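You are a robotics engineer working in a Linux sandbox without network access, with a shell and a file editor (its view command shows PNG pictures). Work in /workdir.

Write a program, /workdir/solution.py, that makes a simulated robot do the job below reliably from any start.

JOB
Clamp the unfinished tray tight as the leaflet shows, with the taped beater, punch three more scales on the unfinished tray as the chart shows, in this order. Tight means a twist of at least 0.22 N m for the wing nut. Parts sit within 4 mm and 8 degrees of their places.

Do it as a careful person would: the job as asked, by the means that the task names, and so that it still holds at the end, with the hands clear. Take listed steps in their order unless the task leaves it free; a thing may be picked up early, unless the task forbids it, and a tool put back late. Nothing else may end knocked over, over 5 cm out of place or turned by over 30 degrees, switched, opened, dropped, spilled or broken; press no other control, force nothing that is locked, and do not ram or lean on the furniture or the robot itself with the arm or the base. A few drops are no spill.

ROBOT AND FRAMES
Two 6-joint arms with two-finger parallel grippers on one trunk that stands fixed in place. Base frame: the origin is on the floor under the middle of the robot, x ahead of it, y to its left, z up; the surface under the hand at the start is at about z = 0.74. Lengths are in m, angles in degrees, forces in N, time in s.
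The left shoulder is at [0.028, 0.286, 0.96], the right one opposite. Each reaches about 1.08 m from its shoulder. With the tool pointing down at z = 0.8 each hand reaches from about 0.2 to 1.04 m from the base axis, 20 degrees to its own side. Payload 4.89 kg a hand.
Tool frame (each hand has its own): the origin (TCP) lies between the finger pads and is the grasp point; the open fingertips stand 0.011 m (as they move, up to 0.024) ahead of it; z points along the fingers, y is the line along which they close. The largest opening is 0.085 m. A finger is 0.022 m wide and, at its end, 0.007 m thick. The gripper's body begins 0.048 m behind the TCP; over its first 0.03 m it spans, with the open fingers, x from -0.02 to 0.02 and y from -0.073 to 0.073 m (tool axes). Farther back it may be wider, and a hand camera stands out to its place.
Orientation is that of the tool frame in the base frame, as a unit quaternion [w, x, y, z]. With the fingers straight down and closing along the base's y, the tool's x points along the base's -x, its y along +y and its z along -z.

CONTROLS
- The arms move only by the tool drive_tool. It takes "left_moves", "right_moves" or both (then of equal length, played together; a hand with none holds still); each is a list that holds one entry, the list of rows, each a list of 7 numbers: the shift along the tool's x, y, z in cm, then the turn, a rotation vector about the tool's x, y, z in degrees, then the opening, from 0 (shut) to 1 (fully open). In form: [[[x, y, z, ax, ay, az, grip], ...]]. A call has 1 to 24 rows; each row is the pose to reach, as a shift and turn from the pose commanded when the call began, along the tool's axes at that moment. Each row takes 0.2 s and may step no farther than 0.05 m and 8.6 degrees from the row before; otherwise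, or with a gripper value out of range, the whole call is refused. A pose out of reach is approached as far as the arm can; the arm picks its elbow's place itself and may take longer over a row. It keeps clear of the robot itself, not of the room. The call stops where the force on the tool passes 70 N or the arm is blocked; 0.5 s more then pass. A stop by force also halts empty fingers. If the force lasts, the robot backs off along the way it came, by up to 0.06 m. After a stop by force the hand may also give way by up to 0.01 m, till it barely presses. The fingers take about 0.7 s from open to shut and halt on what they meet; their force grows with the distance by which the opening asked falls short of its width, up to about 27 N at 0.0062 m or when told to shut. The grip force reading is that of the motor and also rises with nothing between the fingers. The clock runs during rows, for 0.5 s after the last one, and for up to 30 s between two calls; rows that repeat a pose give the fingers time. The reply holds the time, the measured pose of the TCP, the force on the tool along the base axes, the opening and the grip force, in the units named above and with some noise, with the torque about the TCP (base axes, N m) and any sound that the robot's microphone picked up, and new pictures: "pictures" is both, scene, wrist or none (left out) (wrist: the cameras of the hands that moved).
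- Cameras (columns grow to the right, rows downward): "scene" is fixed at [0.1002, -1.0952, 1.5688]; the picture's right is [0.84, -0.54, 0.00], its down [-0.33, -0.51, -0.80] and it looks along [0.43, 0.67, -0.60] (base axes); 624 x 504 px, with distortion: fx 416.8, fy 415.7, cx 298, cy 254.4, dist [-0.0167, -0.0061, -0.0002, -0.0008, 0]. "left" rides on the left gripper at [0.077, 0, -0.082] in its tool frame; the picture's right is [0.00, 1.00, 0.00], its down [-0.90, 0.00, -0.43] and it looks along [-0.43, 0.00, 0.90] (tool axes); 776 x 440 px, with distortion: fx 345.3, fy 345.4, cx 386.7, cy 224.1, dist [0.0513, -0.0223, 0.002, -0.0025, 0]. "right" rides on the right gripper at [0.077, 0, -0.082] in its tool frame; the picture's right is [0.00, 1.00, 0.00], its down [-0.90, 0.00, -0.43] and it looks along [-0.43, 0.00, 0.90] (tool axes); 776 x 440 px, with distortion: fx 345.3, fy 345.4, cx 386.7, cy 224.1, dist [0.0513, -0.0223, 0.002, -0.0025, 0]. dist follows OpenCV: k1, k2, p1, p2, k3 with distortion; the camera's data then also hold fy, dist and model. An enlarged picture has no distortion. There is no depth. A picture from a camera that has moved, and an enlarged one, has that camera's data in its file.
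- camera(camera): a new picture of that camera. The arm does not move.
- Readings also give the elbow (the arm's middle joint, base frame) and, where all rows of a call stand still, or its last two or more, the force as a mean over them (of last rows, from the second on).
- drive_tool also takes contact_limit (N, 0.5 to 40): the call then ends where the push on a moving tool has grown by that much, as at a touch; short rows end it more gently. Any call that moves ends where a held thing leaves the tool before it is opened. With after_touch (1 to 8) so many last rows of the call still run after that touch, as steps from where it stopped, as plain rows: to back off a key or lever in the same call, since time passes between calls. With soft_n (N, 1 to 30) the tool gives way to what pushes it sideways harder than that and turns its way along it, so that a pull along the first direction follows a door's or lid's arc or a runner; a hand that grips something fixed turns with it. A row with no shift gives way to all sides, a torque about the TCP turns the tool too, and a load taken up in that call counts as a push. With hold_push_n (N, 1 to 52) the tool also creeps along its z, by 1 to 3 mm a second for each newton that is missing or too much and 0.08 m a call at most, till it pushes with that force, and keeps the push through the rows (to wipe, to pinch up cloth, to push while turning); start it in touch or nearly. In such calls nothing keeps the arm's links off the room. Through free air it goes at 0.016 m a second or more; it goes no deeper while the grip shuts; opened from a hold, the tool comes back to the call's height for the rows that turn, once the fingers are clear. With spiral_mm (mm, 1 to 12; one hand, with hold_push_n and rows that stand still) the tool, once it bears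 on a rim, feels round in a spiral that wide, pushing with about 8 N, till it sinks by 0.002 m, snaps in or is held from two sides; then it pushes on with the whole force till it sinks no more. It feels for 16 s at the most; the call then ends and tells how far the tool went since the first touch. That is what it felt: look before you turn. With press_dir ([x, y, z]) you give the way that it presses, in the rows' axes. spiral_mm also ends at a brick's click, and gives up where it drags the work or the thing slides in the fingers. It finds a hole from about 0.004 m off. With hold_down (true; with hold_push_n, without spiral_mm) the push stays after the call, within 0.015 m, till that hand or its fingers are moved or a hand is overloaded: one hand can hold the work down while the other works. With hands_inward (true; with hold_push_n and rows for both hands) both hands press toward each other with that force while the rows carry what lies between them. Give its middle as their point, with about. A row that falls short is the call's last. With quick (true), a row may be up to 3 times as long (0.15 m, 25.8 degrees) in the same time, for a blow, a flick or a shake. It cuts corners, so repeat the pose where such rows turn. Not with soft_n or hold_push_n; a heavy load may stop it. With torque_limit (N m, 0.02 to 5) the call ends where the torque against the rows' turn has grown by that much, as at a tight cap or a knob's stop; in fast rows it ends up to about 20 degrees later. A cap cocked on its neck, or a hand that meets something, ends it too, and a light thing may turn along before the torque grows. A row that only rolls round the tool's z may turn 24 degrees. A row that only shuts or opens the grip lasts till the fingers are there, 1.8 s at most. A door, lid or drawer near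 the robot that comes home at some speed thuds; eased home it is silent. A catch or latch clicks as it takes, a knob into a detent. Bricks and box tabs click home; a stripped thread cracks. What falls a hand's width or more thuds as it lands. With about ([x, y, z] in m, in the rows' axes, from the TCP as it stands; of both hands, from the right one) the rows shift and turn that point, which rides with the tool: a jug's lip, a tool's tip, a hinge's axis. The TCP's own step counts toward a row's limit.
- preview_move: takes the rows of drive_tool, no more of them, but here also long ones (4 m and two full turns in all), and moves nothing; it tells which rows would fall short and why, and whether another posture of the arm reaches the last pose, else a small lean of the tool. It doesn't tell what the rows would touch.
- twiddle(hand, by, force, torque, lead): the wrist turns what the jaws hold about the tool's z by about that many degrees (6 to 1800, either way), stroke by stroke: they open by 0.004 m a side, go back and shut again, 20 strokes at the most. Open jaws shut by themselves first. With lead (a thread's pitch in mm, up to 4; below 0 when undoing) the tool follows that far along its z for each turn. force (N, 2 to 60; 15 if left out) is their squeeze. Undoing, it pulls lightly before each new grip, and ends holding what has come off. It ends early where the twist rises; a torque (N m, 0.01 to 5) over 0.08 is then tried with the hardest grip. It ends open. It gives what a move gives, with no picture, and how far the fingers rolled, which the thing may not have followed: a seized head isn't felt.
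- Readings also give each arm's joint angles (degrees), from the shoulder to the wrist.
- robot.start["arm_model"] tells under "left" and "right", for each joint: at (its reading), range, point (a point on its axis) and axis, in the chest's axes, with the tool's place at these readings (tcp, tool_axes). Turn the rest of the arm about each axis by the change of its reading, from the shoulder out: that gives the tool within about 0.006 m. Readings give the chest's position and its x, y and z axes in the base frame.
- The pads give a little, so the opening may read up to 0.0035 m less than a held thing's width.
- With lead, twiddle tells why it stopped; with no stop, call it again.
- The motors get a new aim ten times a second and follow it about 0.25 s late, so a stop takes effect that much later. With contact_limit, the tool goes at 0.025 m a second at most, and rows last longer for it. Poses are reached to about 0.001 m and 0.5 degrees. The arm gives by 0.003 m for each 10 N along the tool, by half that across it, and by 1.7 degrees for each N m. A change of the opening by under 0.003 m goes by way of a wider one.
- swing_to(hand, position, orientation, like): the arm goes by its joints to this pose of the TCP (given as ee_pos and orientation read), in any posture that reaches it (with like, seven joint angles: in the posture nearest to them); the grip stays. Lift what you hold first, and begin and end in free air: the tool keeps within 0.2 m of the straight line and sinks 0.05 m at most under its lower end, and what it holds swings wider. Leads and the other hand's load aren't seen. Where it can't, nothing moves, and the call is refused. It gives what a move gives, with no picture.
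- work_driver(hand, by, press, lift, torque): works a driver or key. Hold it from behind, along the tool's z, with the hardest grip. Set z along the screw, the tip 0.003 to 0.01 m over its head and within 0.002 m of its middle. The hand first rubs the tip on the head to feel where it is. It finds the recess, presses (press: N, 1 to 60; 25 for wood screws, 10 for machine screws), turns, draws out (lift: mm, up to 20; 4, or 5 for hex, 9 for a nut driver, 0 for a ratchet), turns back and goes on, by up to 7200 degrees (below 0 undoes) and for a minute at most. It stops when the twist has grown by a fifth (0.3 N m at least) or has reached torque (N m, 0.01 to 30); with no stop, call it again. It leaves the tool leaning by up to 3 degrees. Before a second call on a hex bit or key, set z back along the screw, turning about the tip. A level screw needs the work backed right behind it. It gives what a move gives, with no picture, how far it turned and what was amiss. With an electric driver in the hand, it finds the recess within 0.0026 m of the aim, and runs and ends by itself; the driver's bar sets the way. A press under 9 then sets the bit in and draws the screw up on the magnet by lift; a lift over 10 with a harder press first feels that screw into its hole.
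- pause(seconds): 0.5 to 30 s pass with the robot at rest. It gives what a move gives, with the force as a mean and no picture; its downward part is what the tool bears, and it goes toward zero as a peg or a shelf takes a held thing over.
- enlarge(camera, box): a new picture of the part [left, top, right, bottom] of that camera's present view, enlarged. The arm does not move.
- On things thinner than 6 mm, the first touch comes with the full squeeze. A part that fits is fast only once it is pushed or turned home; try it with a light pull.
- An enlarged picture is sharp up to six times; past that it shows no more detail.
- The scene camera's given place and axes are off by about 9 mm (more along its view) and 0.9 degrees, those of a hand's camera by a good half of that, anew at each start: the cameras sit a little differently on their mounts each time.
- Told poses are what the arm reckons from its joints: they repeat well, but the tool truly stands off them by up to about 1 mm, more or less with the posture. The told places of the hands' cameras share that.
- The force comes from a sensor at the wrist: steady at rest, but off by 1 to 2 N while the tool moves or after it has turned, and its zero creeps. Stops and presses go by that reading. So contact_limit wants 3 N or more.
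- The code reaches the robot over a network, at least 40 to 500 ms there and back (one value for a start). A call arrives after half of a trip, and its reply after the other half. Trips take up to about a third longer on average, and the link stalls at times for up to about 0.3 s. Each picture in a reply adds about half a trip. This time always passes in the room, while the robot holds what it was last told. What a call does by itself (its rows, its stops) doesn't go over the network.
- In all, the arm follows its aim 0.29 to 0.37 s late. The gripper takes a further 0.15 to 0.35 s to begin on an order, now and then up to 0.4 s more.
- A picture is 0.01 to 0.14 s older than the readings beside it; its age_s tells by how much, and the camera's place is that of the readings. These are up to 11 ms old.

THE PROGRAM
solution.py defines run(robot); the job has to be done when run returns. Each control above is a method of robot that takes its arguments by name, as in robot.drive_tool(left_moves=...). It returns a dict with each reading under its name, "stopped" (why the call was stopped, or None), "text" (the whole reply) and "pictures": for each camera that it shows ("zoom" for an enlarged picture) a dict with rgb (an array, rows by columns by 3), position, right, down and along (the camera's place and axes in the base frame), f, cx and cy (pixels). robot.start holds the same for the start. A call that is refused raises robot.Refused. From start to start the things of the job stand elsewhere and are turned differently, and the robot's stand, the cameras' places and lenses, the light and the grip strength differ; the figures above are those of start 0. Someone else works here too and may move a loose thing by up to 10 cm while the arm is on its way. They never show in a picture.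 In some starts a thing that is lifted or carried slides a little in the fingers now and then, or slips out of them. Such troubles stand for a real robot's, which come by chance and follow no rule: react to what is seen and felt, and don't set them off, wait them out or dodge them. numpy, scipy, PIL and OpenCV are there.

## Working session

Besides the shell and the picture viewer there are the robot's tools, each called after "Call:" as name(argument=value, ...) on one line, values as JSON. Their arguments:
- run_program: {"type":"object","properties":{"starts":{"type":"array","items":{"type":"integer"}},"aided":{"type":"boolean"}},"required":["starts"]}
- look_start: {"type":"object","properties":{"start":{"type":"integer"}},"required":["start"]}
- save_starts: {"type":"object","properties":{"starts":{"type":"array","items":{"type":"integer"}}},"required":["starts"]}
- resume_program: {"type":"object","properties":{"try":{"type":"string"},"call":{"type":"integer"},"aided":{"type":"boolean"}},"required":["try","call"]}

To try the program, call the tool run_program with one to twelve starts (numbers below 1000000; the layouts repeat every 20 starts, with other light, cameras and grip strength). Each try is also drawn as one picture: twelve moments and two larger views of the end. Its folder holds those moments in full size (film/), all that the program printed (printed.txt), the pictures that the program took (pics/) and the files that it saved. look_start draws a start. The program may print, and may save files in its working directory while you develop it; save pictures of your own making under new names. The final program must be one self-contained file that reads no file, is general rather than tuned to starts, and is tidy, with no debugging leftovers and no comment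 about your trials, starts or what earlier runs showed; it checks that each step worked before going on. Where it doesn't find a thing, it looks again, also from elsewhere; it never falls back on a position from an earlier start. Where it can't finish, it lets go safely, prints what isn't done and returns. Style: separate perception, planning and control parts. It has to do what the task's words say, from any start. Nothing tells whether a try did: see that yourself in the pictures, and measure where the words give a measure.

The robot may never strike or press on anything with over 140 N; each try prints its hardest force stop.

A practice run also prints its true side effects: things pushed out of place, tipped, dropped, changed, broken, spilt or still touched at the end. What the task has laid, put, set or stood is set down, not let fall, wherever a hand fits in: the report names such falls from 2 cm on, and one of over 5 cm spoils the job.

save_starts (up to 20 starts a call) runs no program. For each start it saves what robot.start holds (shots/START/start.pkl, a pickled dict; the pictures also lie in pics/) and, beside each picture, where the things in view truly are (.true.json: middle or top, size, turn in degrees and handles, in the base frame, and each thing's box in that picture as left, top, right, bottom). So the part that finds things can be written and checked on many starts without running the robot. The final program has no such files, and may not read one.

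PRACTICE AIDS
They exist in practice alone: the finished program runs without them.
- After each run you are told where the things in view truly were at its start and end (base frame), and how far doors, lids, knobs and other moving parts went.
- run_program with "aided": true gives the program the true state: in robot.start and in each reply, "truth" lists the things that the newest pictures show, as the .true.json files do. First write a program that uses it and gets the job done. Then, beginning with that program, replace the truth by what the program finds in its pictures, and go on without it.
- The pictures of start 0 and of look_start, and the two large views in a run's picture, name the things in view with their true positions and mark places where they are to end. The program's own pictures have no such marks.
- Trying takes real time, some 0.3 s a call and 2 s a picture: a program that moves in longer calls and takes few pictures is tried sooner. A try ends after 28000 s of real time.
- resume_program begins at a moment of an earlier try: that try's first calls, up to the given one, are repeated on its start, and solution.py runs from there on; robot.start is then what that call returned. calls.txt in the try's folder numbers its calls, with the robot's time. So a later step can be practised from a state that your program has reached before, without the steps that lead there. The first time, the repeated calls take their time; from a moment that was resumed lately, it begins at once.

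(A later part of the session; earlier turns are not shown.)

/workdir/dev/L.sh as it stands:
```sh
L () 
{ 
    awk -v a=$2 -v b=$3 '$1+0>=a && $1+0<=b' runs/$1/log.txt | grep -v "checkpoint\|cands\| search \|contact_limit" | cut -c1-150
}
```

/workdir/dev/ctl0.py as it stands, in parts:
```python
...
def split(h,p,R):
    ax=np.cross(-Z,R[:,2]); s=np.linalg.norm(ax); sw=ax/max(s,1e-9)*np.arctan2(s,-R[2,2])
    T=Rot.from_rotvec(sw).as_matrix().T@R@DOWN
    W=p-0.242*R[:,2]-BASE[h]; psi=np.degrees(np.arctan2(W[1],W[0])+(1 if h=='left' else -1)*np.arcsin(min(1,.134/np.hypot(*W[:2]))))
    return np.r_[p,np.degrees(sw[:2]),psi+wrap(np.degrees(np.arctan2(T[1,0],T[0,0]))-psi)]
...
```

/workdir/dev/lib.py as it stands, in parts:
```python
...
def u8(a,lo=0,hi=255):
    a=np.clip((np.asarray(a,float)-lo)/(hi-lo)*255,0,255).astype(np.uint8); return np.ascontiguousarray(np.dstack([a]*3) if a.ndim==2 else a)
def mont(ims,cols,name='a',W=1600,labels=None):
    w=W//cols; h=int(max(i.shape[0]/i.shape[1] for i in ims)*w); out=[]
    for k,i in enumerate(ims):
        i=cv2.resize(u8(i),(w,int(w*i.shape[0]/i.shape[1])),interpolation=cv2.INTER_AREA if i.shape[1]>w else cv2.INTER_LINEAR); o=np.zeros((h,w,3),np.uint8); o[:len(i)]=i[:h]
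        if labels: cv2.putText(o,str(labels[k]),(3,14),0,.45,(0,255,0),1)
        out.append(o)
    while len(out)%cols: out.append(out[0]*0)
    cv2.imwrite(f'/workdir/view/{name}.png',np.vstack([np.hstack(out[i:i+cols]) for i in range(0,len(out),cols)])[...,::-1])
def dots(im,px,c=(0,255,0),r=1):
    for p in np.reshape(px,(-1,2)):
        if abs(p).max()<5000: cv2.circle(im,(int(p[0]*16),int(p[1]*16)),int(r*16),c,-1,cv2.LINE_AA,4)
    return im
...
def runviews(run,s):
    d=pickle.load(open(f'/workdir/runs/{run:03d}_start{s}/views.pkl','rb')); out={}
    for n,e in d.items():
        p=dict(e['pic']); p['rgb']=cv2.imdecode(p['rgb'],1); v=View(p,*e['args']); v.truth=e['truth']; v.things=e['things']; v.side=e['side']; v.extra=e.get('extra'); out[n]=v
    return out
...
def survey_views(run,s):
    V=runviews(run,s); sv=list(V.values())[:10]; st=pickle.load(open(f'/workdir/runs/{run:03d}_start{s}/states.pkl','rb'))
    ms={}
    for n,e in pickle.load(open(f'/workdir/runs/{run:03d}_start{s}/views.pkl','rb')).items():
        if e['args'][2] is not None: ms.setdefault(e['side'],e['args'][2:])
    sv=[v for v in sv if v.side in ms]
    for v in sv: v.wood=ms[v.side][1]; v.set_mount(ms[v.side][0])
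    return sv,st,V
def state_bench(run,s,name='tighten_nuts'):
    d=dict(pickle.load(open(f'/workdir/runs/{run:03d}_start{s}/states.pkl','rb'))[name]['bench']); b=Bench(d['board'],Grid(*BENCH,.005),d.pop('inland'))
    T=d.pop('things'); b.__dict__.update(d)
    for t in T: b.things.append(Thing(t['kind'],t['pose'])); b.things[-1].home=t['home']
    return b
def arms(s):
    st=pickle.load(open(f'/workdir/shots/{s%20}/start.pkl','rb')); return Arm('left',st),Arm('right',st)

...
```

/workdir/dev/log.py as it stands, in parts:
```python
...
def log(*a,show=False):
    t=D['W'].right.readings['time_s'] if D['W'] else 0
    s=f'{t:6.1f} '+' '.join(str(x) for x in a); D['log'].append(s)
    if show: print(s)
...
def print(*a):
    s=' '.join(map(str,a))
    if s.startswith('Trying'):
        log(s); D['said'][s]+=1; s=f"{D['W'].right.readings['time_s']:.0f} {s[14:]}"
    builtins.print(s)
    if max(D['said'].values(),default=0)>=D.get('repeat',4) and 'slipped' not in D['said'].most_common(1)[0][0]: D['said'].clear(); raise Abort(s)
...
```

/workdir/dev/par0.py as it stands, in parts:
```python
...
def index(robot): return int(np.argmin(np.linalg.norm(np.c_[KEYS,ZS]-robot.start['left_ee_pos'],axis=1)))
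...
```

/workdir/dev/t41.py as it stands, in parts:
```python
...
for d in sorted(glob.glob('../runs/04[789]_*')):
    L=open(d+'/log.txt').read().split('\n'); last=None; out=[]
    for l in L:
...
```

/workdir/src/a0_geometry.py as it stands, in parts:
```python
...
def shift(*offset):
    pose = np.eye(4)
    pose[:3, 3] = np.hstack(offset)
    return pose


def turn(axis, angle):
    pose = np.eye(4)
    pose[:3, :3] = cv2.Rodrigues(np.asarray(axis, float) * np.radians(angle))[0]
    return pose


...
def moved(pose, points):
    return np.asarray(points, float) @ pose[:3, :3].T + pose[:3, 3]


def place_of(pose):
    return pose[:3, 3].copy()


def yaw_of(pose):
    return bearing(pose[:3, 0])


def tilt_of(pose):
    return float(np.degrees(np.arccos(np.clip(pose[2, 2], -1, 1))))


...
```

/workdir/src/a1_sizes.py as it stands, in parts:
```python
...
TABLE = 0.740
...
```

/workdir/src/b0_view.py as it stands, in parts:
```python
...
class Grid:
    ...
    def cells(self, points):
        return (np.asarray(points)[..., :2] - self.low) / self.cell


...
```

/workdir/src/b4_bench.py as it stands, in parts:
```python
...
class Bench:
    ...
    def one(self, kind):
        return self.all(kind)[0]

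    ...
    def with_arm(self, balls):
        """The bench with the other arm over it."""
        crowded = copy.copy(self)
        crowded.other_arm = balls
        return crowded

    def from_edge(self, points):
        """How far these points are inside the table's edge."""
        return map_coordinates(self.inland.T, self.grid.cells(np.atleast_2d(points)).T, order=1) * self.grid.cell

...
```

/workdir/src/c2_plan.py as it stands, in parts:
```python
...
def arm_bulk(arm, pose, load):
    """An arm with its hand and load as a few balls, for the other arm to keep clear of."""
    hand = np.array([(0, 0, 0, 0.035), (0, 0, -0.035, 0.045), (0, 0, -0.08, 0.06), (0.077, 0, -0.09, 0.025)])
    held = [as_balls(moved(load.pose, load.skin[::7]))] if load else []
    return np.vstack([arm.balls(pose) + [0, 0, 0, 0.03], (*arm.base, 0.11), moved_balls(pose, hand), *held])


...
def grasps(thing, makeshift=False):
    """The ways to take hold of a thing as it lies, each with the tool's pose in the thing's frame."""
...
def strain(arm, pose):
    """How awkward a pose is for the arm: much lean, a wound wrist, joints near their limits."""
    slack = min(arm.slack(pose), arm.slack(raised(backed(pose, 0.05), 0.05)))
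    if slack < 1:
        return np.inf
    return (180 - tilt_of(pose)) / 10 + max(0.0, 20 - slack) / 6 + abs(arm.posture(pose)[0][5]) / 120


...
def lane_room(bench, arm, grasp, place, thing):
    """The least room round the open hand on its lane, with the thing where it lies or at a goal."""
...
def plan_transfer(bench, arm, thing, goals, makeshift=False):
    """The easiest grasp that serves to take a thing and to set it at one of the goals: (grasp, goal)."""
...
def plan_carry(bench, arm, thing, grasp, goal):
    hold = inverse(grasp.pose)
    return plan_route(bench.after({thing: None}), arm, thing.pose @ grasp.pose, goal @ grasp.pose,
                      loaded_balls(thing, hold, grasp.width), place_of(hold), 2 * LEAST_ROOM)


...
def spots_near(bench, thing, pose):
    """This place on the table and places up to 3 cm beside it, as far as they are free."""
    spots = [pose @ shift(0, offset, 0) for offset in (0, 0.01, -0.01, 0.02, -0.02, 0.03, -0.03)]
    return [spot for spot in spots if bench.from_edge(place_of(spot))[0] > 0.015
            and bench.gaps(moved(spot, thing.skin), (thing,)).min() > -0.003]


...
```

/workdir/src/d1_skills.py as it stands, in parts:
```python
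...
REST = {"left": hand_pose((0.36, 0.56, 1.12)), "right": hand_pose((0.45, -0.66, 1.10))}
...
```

```bash
cd /workdir; . dev/L.sh; L 049_start95 740 1200 | head -30; echo; L 049_start97 850 880; L 049_start97 1540 1612;  cat src/b4_bench.py; cd dev; cat > t40.py <<'E'
from lib import *
V=runviews(49,95); ks=list(V)[-4:-1]; ims=[u8(V[k].rgb) for k in ks]
V=runviews(49,97); ims+=[u8(V[k].rgb) for k in list(V)[:1]]
mont(ims,2,W=1400)
E
python t40.py
```

```text
 743.5  inspect 288 tray 1.14 (504.9,-130.7,784.0 y-88.5 t0.0) err[ 0.9 -0.7  0. ] yaw0.5 tilt 0.0/0 
 754.0  confirm 290 beater 0.57 (528.7,144.4,740.0 y3.1 t0.0) err[-6.3 -0.6  0. ] yaw-0.9 tilt 0.0/0 
 758.9   touch False left [-0.2  0.1  0.8] F [0.3 0.4 0.2]
 761.1 take 293 beater (580.3,147.3,766.5 y-177.0 t169.8) w 0.0471 cost 5 
 761.1    call 294 [] stopped in row 15 (right hand): the held thing left the tool; the commanded pose is now the measured one 
 766.5 put 295 (640.0,-650.0,740.0 y0.0 t0.0) !the beater slipped out of the fingers
 766.5 Trying again: the beater slipped out of the fingers.
 799.2  inspect 308 beater 0.56 (565.9,246.7,730.7 y109.0 t14.6) err[-53.5 156.6 -38.8] yaw180.0 tilt 14.6/13 
 799.2 Trying again: there is no way to take the beater.
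 833.3  inspect 319 beater 0.55 (564.0,246.1,731.5 y109.1 t13.6) err[-53.9 156.5 -38. ] yaw-179.9 tilt 13.6/13 
 849.2 end calls 322 cpu 120

 854.2  inspect 319 tray 1.14 (455.7,-129.7,784.0 y-88.6 t0.0) err[ 0.7 -0.7  0. ] yaw0.4 tilt 0.0/0 
 866.5  confirm 323 beater 0.71 (436.0,153.2,740.0 y-166.5 t0.0) err[-1.   0.2  0. ] yaw-0.5 tilt 0.0/0 
 872.2   touch False left [ 0.3 -0.1  0.4] F [-0.2 -0.2  0.1]
 874.6 take 326 beater (457.5,158.1,766.1 y13.5 t169.9) w 0.0471 cost 0 
1548.6  confirm 649 punch 1.00 (640.2,30.3,748.0 y-45.6 t0.0) err[ 2.2 -1.7  0. ] yaw-0.6 tilt 0.0/4 
1553.5   touch False left [0.3 0.  0.1] F [ 0.5 -1.   0.8]
1555.3 take 652 punch (640.4,30.2,846.0 y134.5 t179.5) w 0.0099 cost 0 
1573.0  confirm 658 beater 0.81 (519.9,-619.4,740.0 y-44.4 t0.0) err[-0.1 -0.4  0. ] yaw-0.4 tilt 0.0/0 
1578.6   touch False left [0.3 0.1 0.4] F [-0.1 -0.1 -0.1]
1581.0 take 661 beater (505.9,-605.4,764.5 y135.6 t180.0) w 0.0468 cost 0 
1583.8  load 664 beater slid [-0.4 -0.2  1. ] 0.1 err[-0.5 -0.1 -0.5] yaw-0.2 tilt 0.0/0
1588.4   touch True left [-0.1 -0.2  7.1] F [-0.6 -0.2 -3.1]
1592.7  confirm 669 beater 0.80 (520.3,-619.8,740.0 y-44.7 t0.0) err[0.3 0.2 0. ] yaw0.3 tilt 0.0/0 
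1592.7 put 669 (520.0,-620.0,740.0 y-45.0 t0.0) 
1598.3  confirm 671 beater 0.79 (520.3,-619.8,740.0 y-44.7 t0.0) err[0.3 0.2 0. ] yaw0.3 tilt 0.0/0 
1603.9   touch False left [-0.2 -0.1 -0.4] F [ 0.2 -0.3 -0.1]
1606.1 take 674 beater (505.9,-605.7,763.7 y135.2 t179.9) w 0.0468 cost 0 
1609.0  load 677 beater slid [-0.2 -0.6  0.8] 0.1 err[-0.4 -0.6 -0.5] yaw-0.2 tilt 0.4/0
# ---- What is known of the bench -------------------------------------------------------

BULKS = {"pad": (PAD_OUTER, PAD_OUTER, PAD_TOP), "tray": (TRAY_RADIUS, TRAY_RADIUS, TRAY_TOP),
         "strap": (*STRAP_HALF, STRAP_TOP), "nut": (NUT_SPAN / 2, 0.0105, NUT_TOP),
         "beater": (*BEATER_HALF, BEATER_TOP), "punch": (SLEEVE_RADIUS, SLEEVE_RADIUS, PUNCH_LENGTH)}
CARD_HEIGHT, LEAFLET_SLOPE = 0.28, 0.35


def lattice(spans, counts):
    return box(*[np.linspace(*span, count) for span, count in zip(spans, counts)])


def as_balls(points):
    return np.c_[points, np.zeros(len(points))]


def moved_balls(pose, balls):
    return np.c_[moved(pose, balls[:, :3]), balls[:, 3]]


def is_standing(kind, pose):
    return kind == "punch" and tilt_of(pose) < 18


def is_upside_down(kind, pose):
    return kind == "nut" and tilt_of(pose) > 150


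def lies_loose(kind, pose):
    return kind in SMALL and not is_standing(kind, pose)


class Thing:
    """A loose thing: where it was at first, and where it was last seen."""

    def __init__(self, kind, pose):
        self.kind, self.home, self.pose = kind, pose, pose
        self.held = self.handled = self.lost = self.fallen = False
        self.failed_grasps = []
        half_x, half_y, height = BULKS[kind]
        if kind in ROUND:
            self.skin = lathe(*itertools.product(np.linspace(0.02, half_x, 8), (0, height)), count=40)
        else:
            self.skin = lattice(((-half_x, half_x), (-half_y, half_y), (0, height)), (15, 3, 5))

    def middle(self):
        return moved(self.pose, BULKS[self.kind][2] / 2 * Z)


class Bench:
    """What is known of the bench: the table, the board with its fittings, the loose things, the wall."""

    def __init__(self, board, grid, top):
        self.board, self.grid = board, grid
        self.studs = [board @ shift(0, side * STUD_Y, STUD_TOP) for side in (1, -1)]
        self.block = None
        self.things = []
        self.other_arm = np.zeros((0, 4))
        self.inland = cv2.distanceTransform(np.pad(top, 1).astype(np.uint8), cv2.DIST_L2, 5)[1:-1, 1:-1]
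        self.fronts = np.full(len(top), grid.xy[0, -1, 0])

    def all(self, kind):
        return [thing for thing in self.things if thing.kind == kind]

    def one(self, kind):
        return self.all(kind)[0]

    def after(self, changes):
        """The bench as it will be once these things are at other poses (None: in the hand)."""
        future = copy.copy(self)
        future.things = [thing for thing in self.things if thing not in changes]
        future.things += [Thing(thing.kind, pose) for thing, pose in changes.items() if pose is not None]
        return future

    def with_arm(self, balls):
        """The bench with the other arm over it."""
        crowded = copy.copy(self)
        crowded.other_arm = balls
        return crowded

    def from_edge(self, points):
        """How far these points are inside the table's edge."""
        return map_coordinates(self.inland.T, self.grid.cells(np.atleast_2d(points)).T, order=1) * self.grid.cell

    def note_tall_things(self, hidden):
        """Behind the board, whatever hides the table and is not a known thing is a card or the wall."""
        points = self.grid.points(TABLE + 0.005).reshape(-1, 3)
        unknown = (self.gaps(points) > 0.03) & (points[:, 0] > self.board[0, 3] + 0.2)
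        tall = cv2.morphologyEx((hidden & unknown.reshape(hidden.shape)).astype(np.uint8),
                                cv2.MORPH_OPEN, np.ones((5, 5)))
        on_table = self.inland.max(1) * self.grid.cell > 0.04
        fronts = np.where(tall > 0, self.grid.xy[..., 0], self.fronts[:, None]).min(1)
        wall = np.percentile(fronts[on_table], 60)
        self.fronts = minimum_filter1d(np.where(on_table, np.minimum(fronts, wall), wall), 9)

    def front(self, y):
        return np.interp(y, self.grid.xy[:, 0, 1], self.fronts)

    def blocks(self, without=()):
        """All that stands on the table: (pose, half length, half width, height, form)."""
        blocks = [(self.board, *BOARD_HALF, BOARD_TOP, "box")]
        blocks += [(self.board @ turn(Z, angle) @ shift(0.102, 0, 0), 0.008, 0.008, BOARD_TOP + 0.016, "box")
                   for angle in (45, 135, 225, 315)]
        for side in (1, -1):
            blocks += [(self.board @ shift(0, side * STUD_Y, 0), 0.008, 0.008, STUD_TOP, "post"),
                       (self.board @ shift(0, side * HEEL_Y, 0), 0.019, 0.011, HEEL_TOP, "box")]
        if self.block is not None:
            blocks.append((self.block, BLOCK_HALF, BLOCK_HALF, BLOCK_TOP, "box"))
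        return blocks + [(thing.pose, *BULKS[thing.kind], thing.kind)
                         for thing in self.things if not thing.held and thing not in without]

    def gaps(self, points, without=(), height_gain=1.0):
        """Each point's distance from the nearest thing on the table, below zero inside one."""
        least = np.full(len(points), np.inf)
        for pose, half_x, half_y, top, form in self.blocks(without):
            x, y, z = ((points - pose[:3, 3]) @ pose[:3, :3]).T
            sides, bottom = (abs(x) - half_x, abs(y) - half_y), 0.0
            if form in ("post", "pad", "tray"):
                radius = np.hypot(x, y)
                sides = radius - half_x, (PAD_INNER if form == "pad" else -1.0) - radius
                if form == "tray":
                    top = tray_height(radius + 0.006)
                    bottom = tray_height(radius) - tray_height(0)
            beyond = np.array([*sides, np.maximum(z - top, bottom - z) * height_gain])
            outside = np.sqrt((np.maximum(beyond, 0) ** 2).sum(0))
            least = np.minimum(least, outside + np.minimum(beyond.max(0), 0))
        return least

    def room(self, balls, without=()):
        """The least room round these balls. Heights are sure, so room under a point counts fourfold."""
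        (x, y, z), radii = balls[:, :3].T, balls[:, 3]
        gain = np.where(radii > 0, 1.0, 4.0)
        slope = LEAFLET_SLOPE * (abs(y - self.board[1, 3]) < 0.3)
        card = np.maximum(self.front(y) + slope * (z - TABLE) - x, z - TABLE - CARD_HEIGHT)
        arm = (cdist(balls[:, :3], self.other_arm[:, :3]) - self.other_arm[:, 3]).min(1, initial=np.inf)
        rooms = [(z - TABLE) * gain, card, self.fronts.max() - x, arm, self.gaps(balls[:, :3], without, gain)]
        return float((np.min(rooms, 0) - radii).min())

    def vacant(self, points, without=()):
        """Which of these points are over the table and in no known thing."""
        flat = [thing for thing in self.things if thing.kind in ROUND or thing.lost]
        return ((points[:, 2] > self.ground(points[:, :2], without)) & (self.from_edge(points) > 0)
                & (self.gaps(points, (*flat, *without)) > 0) & (points[:, 0] < self.front(points[:, 1])))

    def over_tray(self, points):
        """Which of these points are in the tray or higher than its rim, so that it cannot hide them."""
        x, y, z = moved(inverse(self.one("tray").pose), points).T
        return (z > tray_height(np.hypot(x, y))) | self.one("tray").lost

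    def sees(self, eye, point):
        """Whether nothing large stands between the eye and a place."""
        sight = point + np.outer(np.arange(0.025, 0.2, 0.004), unit(eye - point))
        return self.gaps(sight, [thing for thing in self.things if thing.lost or thing.kind in SMALL]).min() > 0.004

    def ground(self, xy, without=()):
        """The height of what a thing would lie on at these places."""
        points = np.concatenate([xy, np.zeros_like(xy[..., :1])], -1)
        on_board = (abs(moved(inverse(self.board), points)[..., :2]) < BOARD_HALF).all(-1)
        heights = TABLE + BOARD_TOP * on_board
        for thing in self.things:
            if thing.kind in ROUND and not thing.held and thing not in without:
                radius = np.linalg.norm(xy - thing.pose[:2, 3], axis=-1)
                inner, top = (0, tray_height(radius)) if thing.kind == "tray" else (PAD_INNER, PAD_TOP)
                covered = (radius >= inner) & (radius < BULKS[thing.kind][0])
                heights = np.maximum(heights, covered * (thing.pose[2, 3] + top))
        return heights
```

View /workdir/view/a.png

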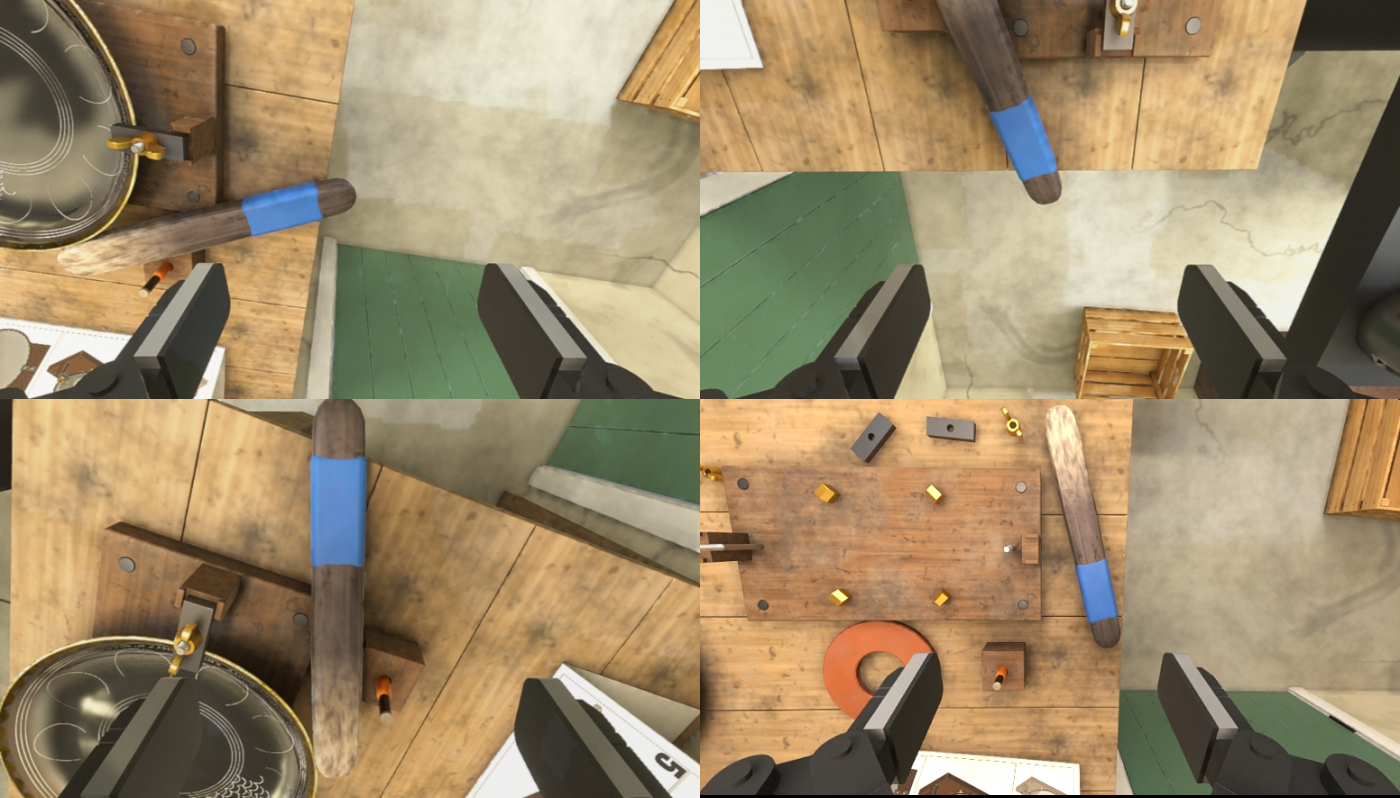

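```bash
cd /workdir; sed -n 61,132p src/b3_small.py; grep -n "def locate_beater" -A22 src/b6_cuts.py; cd dev; export OMP_NUM_THREADS=1; cat > t42.py <<'E'
from lib import *
b=state_bench(49,97); L,R=arms(97); th=b.one('beater'); th.home=shift(.436,.1532,TABLE)@turn(Z,-166.5); th.pose=shift(.52,-.62,TABLE)@turn(Z,-45)
sc=b.with_arm(arm_bulk(L,REST['left'],None))
G=spots_near(b,th,th.home); print([ (place_of(g)*1000).round() for g in G], b.from_edge(place_of(th.home)))
print(plan_transfer(sc,R,th,G))
for g in grasps(th):
    print(g.cost,round(180-tilt_of(g.pose)),[ (round(strain(R,x@g.pose),1),round(lane_room(sc,R,g,x,th)*1000,1),bool(plan_carry(sc,R,th,g,x))) for x in G[:4]])
E
python t42.py
```

```text
def crispness(kind, poses, views, cell=0.0006):
    """For each of some poses close together, the share of its outline that shows as a sharp edge."""
    seen = [Edges(view, SHAPES[kind], middle_of(kind, poses[0]), 0.07, cell, 1) for view in views]
    return [float(np.mean([edges.match(pose) for edges in seen])) for pose in poses]


def masked_views(bench, thing, views, over_tray):
    """The views less the known things that are like this one, and less the tray or just its rim."""
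    masked, tray = [copy.copy(view) for view in views], bench.one("tray")
    for view, whole in zip(masked, views):
        view.clear = np.ones_like(whole.clear)
        if not tray.lost:
            view.hide(tray.pose, [lathe((TRAY_RADIUS, TRAY_TOP), (0.125, 0.018), count=72)], 0.001)
        if over_tray:
            fill_hull(view.clear, view.project(moved(tray.pose, on_tray(ring(0.148, 0, 72)))), 1)
        for other in bench.all(thing.kind):
            if other is not thing and not other.lost:
                view.hide(other.pose, [corners for corners, _ in SHAPES[other.kind].solids], 0.002)
        view.clear *= whole.clear
    return masked


def resting_places(bench, thing, places):
    """Those of the places where a fallen part's middle can be: close to something, and inside nothing."""
    gaps = np.minimum(bench.gaps(places, [other for other in bench.things if other is thing or other.lost]),
                      places[:, 2] - TABLE)
    on_table = (bench.from_edge(places) > 0) & (places[:, 0] < bench.front(places[:, 1]) + 0.02)
    on_stud = cdist(places[:, :2], [stud[:2, 3] for stud in bench.studs]).min(1) < 0.01
    return places[((gaps > 0.001) | on_stud) & (gaps < 0.026) & on_table]


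def small_candidates(bench, thing, views, region):
    """Where in this region a small part may lie or lean: (score, pose), the best first."""
    found, kind, shape = [], thing.kind, SHAPES[thing.kind]
    tile = lattice(((0, 0.069), (0, 0.069), (0.006, 0.126)), (24, 24, 25))
    for over_tray in (False, True):
        seen, rough = masked_views(bench, thing, views, over_tray), []
        for corner in Grid(*region, 0.072).points(TABLE).reshape(-1, 3):
            coloured = colour_map(seen, shape.solids[0][1], corner + tile[None])[0] > 0.3
            places = resting_places(bench, thing, corner + tile[coloured & (bench.over_tray(corner + tile) == over_tray)])
            rough += sweep(kind, seen, places, 0.0018, 1) if len(places) > 5 else []
        for score, pose in ranked(rough)[:10]:
            pose = fit(shape, pose, seen, SHARP, FREE)
            found.append(((score + crispness(kind, [pose], seen, 0.0012)[0]) / 2, pose))
    return [entry for entry in ranked(found) if entry[0] > SURE[kind] - 0.06]


def at_rest(bench, thing, pose):
    """The level way of lying on the ground that is nearest to this pose."""
    rest = max(RESTS[thing.kind], key=lambda rest: rest[2, :3] @ pose[2, :3])
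    lying, middle = turn(Z, yaw_of(pose @ inverse(rest))) @ rest, middle_of(thing.kind, pose)
    return shift((middle - middle_of(thing.kind, lying))[:2], bench.ground(middle[:2])) @ lying


def locate_small(bench, thing, point, views):
    """From close views, how a small part lies near a point: (score, pose)."""
    kind, shape = thing.kind, SHAPES[thing.kind]
    views = masked_views(bench, thing, views, bench.over_tray(point))
    places = np.vstack([point, resting_places(bench, thing, point + lattice([(-0.02, 0.02)] * 3, [27] * 3))])
    poses = [fit(shape, pose, views, SHARP, FREE) for _, pose in sweep(kind, views, places, 0.001, 10)]
    score, pose = ranked(zip(crispness(kind, poses, views), poses))[0]
    corners = moved(pose, np.vstack([corners for corners, _ in shape.solids]))
    gap = (corners[:, 2] - bench.ground(corners[:, :2], () if bench.over_tray(point) else bench.all("tray"))).min()
    pose = raised(pose, -gap * (abs(gap) < 0.003))
    if kind == "punch":
        pose = pose @ turn(Z, bearing(-pose[2, :3]))
    level = fit(shape, at_rest(bench, thing, pose), views, SHARP)
    return ranked([(score, pose), (crispness(kind, [level], views)[0] + 0.04, level)])[0]


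15:def locate_beater(pose, view):
16-    """The held beater's pose, by its tape, however a blow has turned it."""
17-    starts = [view.tool @ shift(slide, 0, 0) @ turn(Y, pitch) @ inverse(view.tool) @ pose
18-              for pitch in (0, -12, 12, -25, 25) for slide in (0, -0.015)]
19-    fits = [fit(SHAPES["tape"], start, [view], COARSE + FINE, BETWEEN_PADS, view.tool) for start in starts]
20-    return max(fits, key=lambda pose: likeness(SHAPES["tape"], pose, [view]))
21-
22-
23-def flanks(radius):
24-    return box((0,), (-radius, radius), (0.028, 0.030, 0.032, 0.034))
25-
26-
27-# The borders by which the held punch is known from either side: (colour, points on it, points beside it).
28-FRONT_MARKS = [("orange", arc(0.0054, 0.0268), arc(0.0054, 0.0238)),
29-               ("orange", flanks(0.0060), flanks(0.0074)),
30-               ("orange", arc(0.0052, 0.0675), arc(0.0052, 0.0695)),
31-               ("black", arc(0.0056, 0.0925), arc(0.0056, 0.0945)),
32-               ("black", arc(-0.0063, PUNCH_LENGTH), arc(-0.0049, PUNCH_LENGTH))]
33-BACK_MARKS = [("orange", arc(-0.0058, 0.0253), arc(-0.0058, 0.0241)),
34-              ("orange", flanks(0.0062), flanks(0.0072))]
35-
36-
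37-def match_marks(marks, pose, view, *passes):
[array([438., 143., 740.]), array([441., 134., 740.])] [0.0068]
None
0 10 [(np.float64(2.7), -4.7, True), (np.float64(2.8), -7.9, True)]
2 10 [(np.float64(2.7), -1.6, True), (np.float64(2.8), -6.8, True)]
0 0 [(np.float64(1.4), -7.2, True), (np.float64(1.5), -9.2, True)]
2 0 [(np.float64(1.4), -7.1, True), (np.float64(1.5), -10.9, True)]
0 10 [(np.float64(2.2), -9.6, True), (np.float64(2.2), -10.4, True)]
2 10 [(np.float64(2.2), -7.4, True), (np.float64(2.2), -11.4, True)]
```

```bash
cd /workdir/dev; export OMP_NUM_THREADS=1; cat > t43.py <<'E'
from lib import *
ims=[];lab=[]
for d in sorted(glob.glob('../runs/04[89]_*')):
    r,s=int(d[8:11]),int(d.split('start')[1])
    try: b=state_bench(r,s)
    except Exception as e: continue
    im=u8(b.inland>0,0,2); th=b.one('beater'); dots(im,b.grid.cells(moved(th.home,th.skin)),(0,0,255),.5)
    xy=b.grid.xy[b.inland>0]-b.board[:2,3]
    print(s,xy.min(0).round(3),xy.max(0).round(3),b.from_edge(place_of(th.home)).round(3),(place_of(th.home)-place_of(b.board))[:2].round(3),round(yaw_of(th.home)),round(yaw_of(b.board),1))
    ims.append(im); lab.append(s)
mont(ims,12,labels=lab,W=1500)
E
python t43.py
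```

```text
80 [-0.206 -0.91 ] [0.584 0.345] [0.086] [0.075 0.264] -3 -0.0
81 [-0.205 -0.81 ] [0.585 0.345] [0.077] [0.139 0.274] -16 -0.0
82 [-0.206 -0.96 ] [0.584 0.345] [0.087] [0.034 0.263] 167 0.0
83 [-0.205 -0.86 ] [0.56 0.35] [0.081] [0.108 0.273] -3 0.0
84 [-0.21 -0.86] [0.585 0.345] [0.073] [0.039 0.276] 5 -0.0
85 [-0.205 -0.86 ] [0.585 0.345] [0.048] [0.072 0.302] 2 -0.0
86 [-0.215 -0.96 ] [0.585 0.345] [0.017] [-0.012  0.308] -1 -0.0
87 [-0.205 -0.96 ] [0.585 0.345] [0.09] [0.067 0.26 ] -14 -0.0
89 [-0.205 -0.91 ] [0.56 0.35] [0.081] [0.087 0.269] 168 0.0
90 [-0.206 -0.81 ] [0.584 0.35 ] [0.079] [0.023 0.276] -5 0.0
91 [-0.21 -0.81] [0.585 0.35 ] [0.078] [0.058 0.277] 5 0.0
92 [-0.205 -0.96 ] [0.56  0.345] [0.059] [0.109 0.291] 1 0.0
102 [-0.21 -0.96] [0.585 0.345] [0.087] [0.033 0.263] 166 -0.0
104 [-0.205 -0.86 ] [0.59  0.345] [0.073] [0.039 0.276] 5 0.0
106 [-0.21 -0.96] [0.59  0.345] [0.016] [-0.011  0.309] -1 -0.1
107 [-0.21 -0.96] [0.59  0.345] [0.088] [0.067 0.261] -14 0.0
109 [-0.205 -0.911] [0.56  0.349] [0.081] [0.087 0.269] 168 0.1
93 [-0.21 -0.91] [0.585 0.345] [0.009] [-0.027  0.32 ] 178 0.0
94 [-0.21 -0.86] [0.585 0.345] [0.067] [0.061 0.282] -7 0.0
95 [-0.205 -0.91 ] [0.585 0.345] [0.076] [0.029 0.275] 4 -0.0
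96 [-0.205 -0.91 ] [0.585 0.345] [0.035] [-0.01   0.295] -3 -0.0
97 [-0.205 -0.91 ] [0.585 0.345] [0.007] [-0.02   0.283] -166 0.0
98 [-0.206 -0.96 ] [0.589 0.345] [0.072] [0.08  0.278] -2 -0.0
99 [-0.205 -0.961] [0.585 0.344] [0.077] [0.073 0.273] 1 0.0
```

View /workdir/view/a.png

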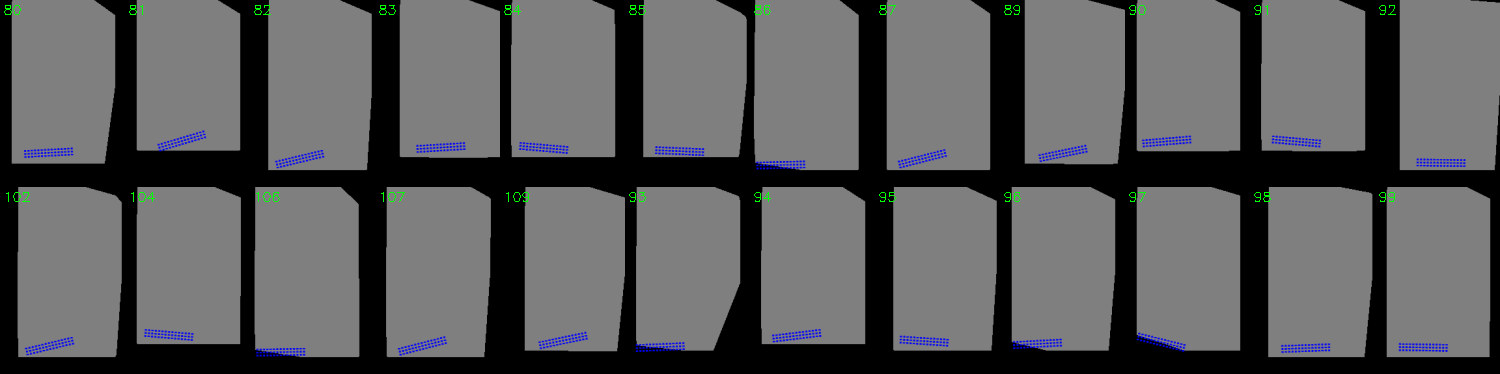

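```bash
cd /workdir; cat > solution.py <<'E'
import numpy as np
from scipy.spatial.transform import Rotation
def run(robot):
    o=robot.start; R=Rotation.from_quat(np.roll(o['right_orientation'],-1)).as_matrix()
    print(o['right_ft_force'],o['right_ft_torque'],o['right_width'],o['right_grip_force'])
    for k in range(7):
        up=R.T@np.array([0,0,3.0])
        o=robot.drive_tool(right_moves=[[[*up,0,0,0,0]]*3])
        p=robot.camera(camera='right'); t=[t for t in p['truth'] if 'beater' in t['name']]
        print(o['right_ft_force'],o['right_ft_torque'],o['right_width'],o['stopped'],[(x['centre'],x['tilt'],x['yaw'],x['foot_top_z']) for x in t])
E
```

```text
(no output)
```

Call:
resume_program(try="049_start102", call=310, aided=true)

```text
start 102: the program ran to its end; ended at 801 s after 14 calls; force stops 0; side effects: none; picture: runs/050_start102/film.png
truly, at the start (base frame, m): ring pad middle [0.737, -0.149, 0.747], turned -91.0 degrees; unfinished tray middle [0.557, -0.542, 0.761], turned 91.0 degrees; clamp strap middle [0.375, -0.044, 0.746], turned -86.0 degrees; clamp strap middle [0.332, -0.238, 0.746], turned 92.0 degrees; wing nut middle [0.321, 0.199, 0.753], turned -148.0 degrees; wing nut middle [0.505, -0.337, 0.753], turned -8.0 degrees; taped beater middle [0.54, 0.183, 0.755], turned 167.0 degrees; orange punch middle [0.689, 0.08, 0.796], turned 0.0 degrees
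truly, at the end (base frame, m): ring pad middle [0.506, -0.08, 0.777], turned -89.0 degrees; unfinished tray middle [0.506, -0.08, 0.805], turned -90.0 degrees; clamp strap middle [0.506, -0.259, 0.832], turned -90.0 degrees; clamp strap middle [0.506, 0.099, 0.832], turned 90.0 degrees; wing nut middle [0.505, 0.099, 0.851], turned 114.0 degrees; wing nut middle [0.505, -0.259, 0.851], turned -131.0 degrees; taped beater middle [0.522, 0.178, 0.925], turned 153.0 degrees; orange punch middle [0.689, 0.08, 0.796], turned 0.0 degrees
truly, parts that move: light switch rocker turns from -7 (shut) to 7 (open) degrees: 7 at the start, 7 to 7 on the way, 7 at the end
[0.1, -0.1, 0.4] [0.03, -0.01, 0.01] 0.0488 37.4
[1.0, 1.1, -3.6] [0.09, 0.21, 0.11] 0.0488 None [([0.538, 0.183, 0.777], 9, 165.0, [0.735, 0.818])]
[1.1, 2.3, -4.4] [0.29, 0.15, 0.41] 0.0488 None [([0.537, 0.184, 0.799], 17, 165.0, [0.732, 0.866])]
[0.0, -0.3, -3.0] [0.03, 0.01, 0.02] 0.0483 None [([0.534, 0.18, 0.822], 24, 162.0, [0.737, 0.908])]
[-0.3, 2.0, -2.7] [0.16, 0.12, 0.2] 0.0477 None [([0.529, 0.18, 0.844], 34, 159.0, [0.734, 0.955])]
[0.7, 0.0, -3.5] [0.01, 0.08, -0.03] 0.0472 None [([0.525, 0.178, 0.869], 41, 155.0, [0.741, 0.997])]
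[0.2, -0.2, -4.1] [0.11, 0.12, -0.01] 0.0472 None [([0.522, 0.178, 0.895], 46, 153.0, [0.758, 1.032])]
[-0.2, 0.0, -4.0] [0.08, 0.08, 0.01] 0.0472 None [([0.522, 0.178, 0.925], 46, 153.0, [0.788, 1.063])]
```

```bash
cd /workdir/dev; export OMP_NUM_THREADS=1; cat ed.py; grep -n "def patch" -A16 ../src/b0_view.py; cat > mkb.py <<'E'
from lib import *
import re
out=[]
for d in sorted(glob.glob('../runs/04[4-9]_*')):
    if not os.path.exists(d+'/log.txt'): continue
    L=open(d+'/log.txt').read(); ev=re.findall(r'(confirm|inspect) (\d+) beater (\S+)',L)
    if not ev: continue
    V=pickle.load(open(d+'/views.pkl','rb')); st=pickle.load(open(d+'/states.pkl','rb')); ks=list(V)
    if 'tighten_nuts' not in st: continue
    nc=0
    for w,n,s in ev:
        n=int(n)
        if n not in V or 'things' not in V[n]: continue
        if w=='confirm':
            nc+=1
            if nc>3 and float(s)>.6: continue
        i=ks.index(n); out.append((d[8:]+'.'+str(n),w,float(s),[V[k] for k in ks[i-(w=='inspect'):i+1]],st['tighten_nuts']['bench']))
pickle.dump(out,open('beat49.pkl','wb')); print(len(out),sum(o[1]=='inspect' for o in out))
E
python mkb.py; ls -la *.pkl | head -20
```

```text
def sub(f,a,b,n=1):
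    import glob
    p=glob.glob(f'/workdir/src/{f}*')[0]; s=open(p).read()
    assert s.count(a)>=1,('missing',f,a[:60]); assert n!=1 or s.count(a)==1,('many',f,a[:60])
    open(p,'w').write(s.replace(a,b))
def between(f,a,b,new):
    import glob
    p=glob.glob(f'/workdir/src/{f}*')[0]; s=open(p).read(); i=s.index(a); j=s.index(b,i+1) if b else len(s)
    open(p,'w').write(s[:i]+new+s[j:])
64:    def patch(self, point, radius, cell):
65-        """The part of the view round a point, scaled so that a pixel spans one cell there."""
66-        part, half, scale = copy.copy(self), int(radius / cell), self.pixel_size(point) / cell
67-        part.focal, part.middle = self.focal * scale, (self.middle - self.project(point)) * scale + half
68-        pixels = Grid((-half, -half), (half + 1, half + 1), 1).xy / scale + self.project(point)
69-        part.rgb, part.clear, part.maps = sample(blur(self.rgb, 0.4 / scale), pixels), sample(self.clear, pixels), {}
70-        return part
71-
72-    def depth(self, points):
73-        return (np.asarray(points) - self.pose[:3, 3]) @ self.pose[:3, 2]
74-
75-    def project(self, points):
76-        local = (np.asarray(points, float) - self.pose[:3, 3]) @ self.pose[:3, :3]
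77-        depth = np.maximum(local[..., 2], 0.004)
78-        x, y = local[..., 0] / depth, local[..., 1] / depth
79-        k1, k2, p1, p2 = self.distortion[:4]
80-        r2 = np.minimum(x * x + y * y, 2.0)
146 36
-rw-r--r-- 1 agent agent  90438190 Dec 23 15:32 beat49.pkl
-rw-r--r-- 1 agent agent  74142074 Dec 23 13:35 cutset.pkl
-rw-r--r-- 1 agent agent 142080120 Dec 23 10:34 drops46.pkl
-rw-r--r-- 1 agent agent  43505098 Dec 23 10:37 ims.pkl
-rw-r--r-- 1 agent agent 830933517 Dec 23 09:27 lp44.pkl
-rw-r--r-- 1 agent agent       457 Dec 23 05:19 mount8.pkl
-rw-r--r-- 1 agent agent 228840970 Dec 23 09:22 pv44.pkl
-rw-r--r-- 1 agent agent 118046680 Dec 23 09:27 sp44.pkl
-rw-r--r-- 1 agent agent  45028201 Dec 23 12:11 sp47.pkl
```

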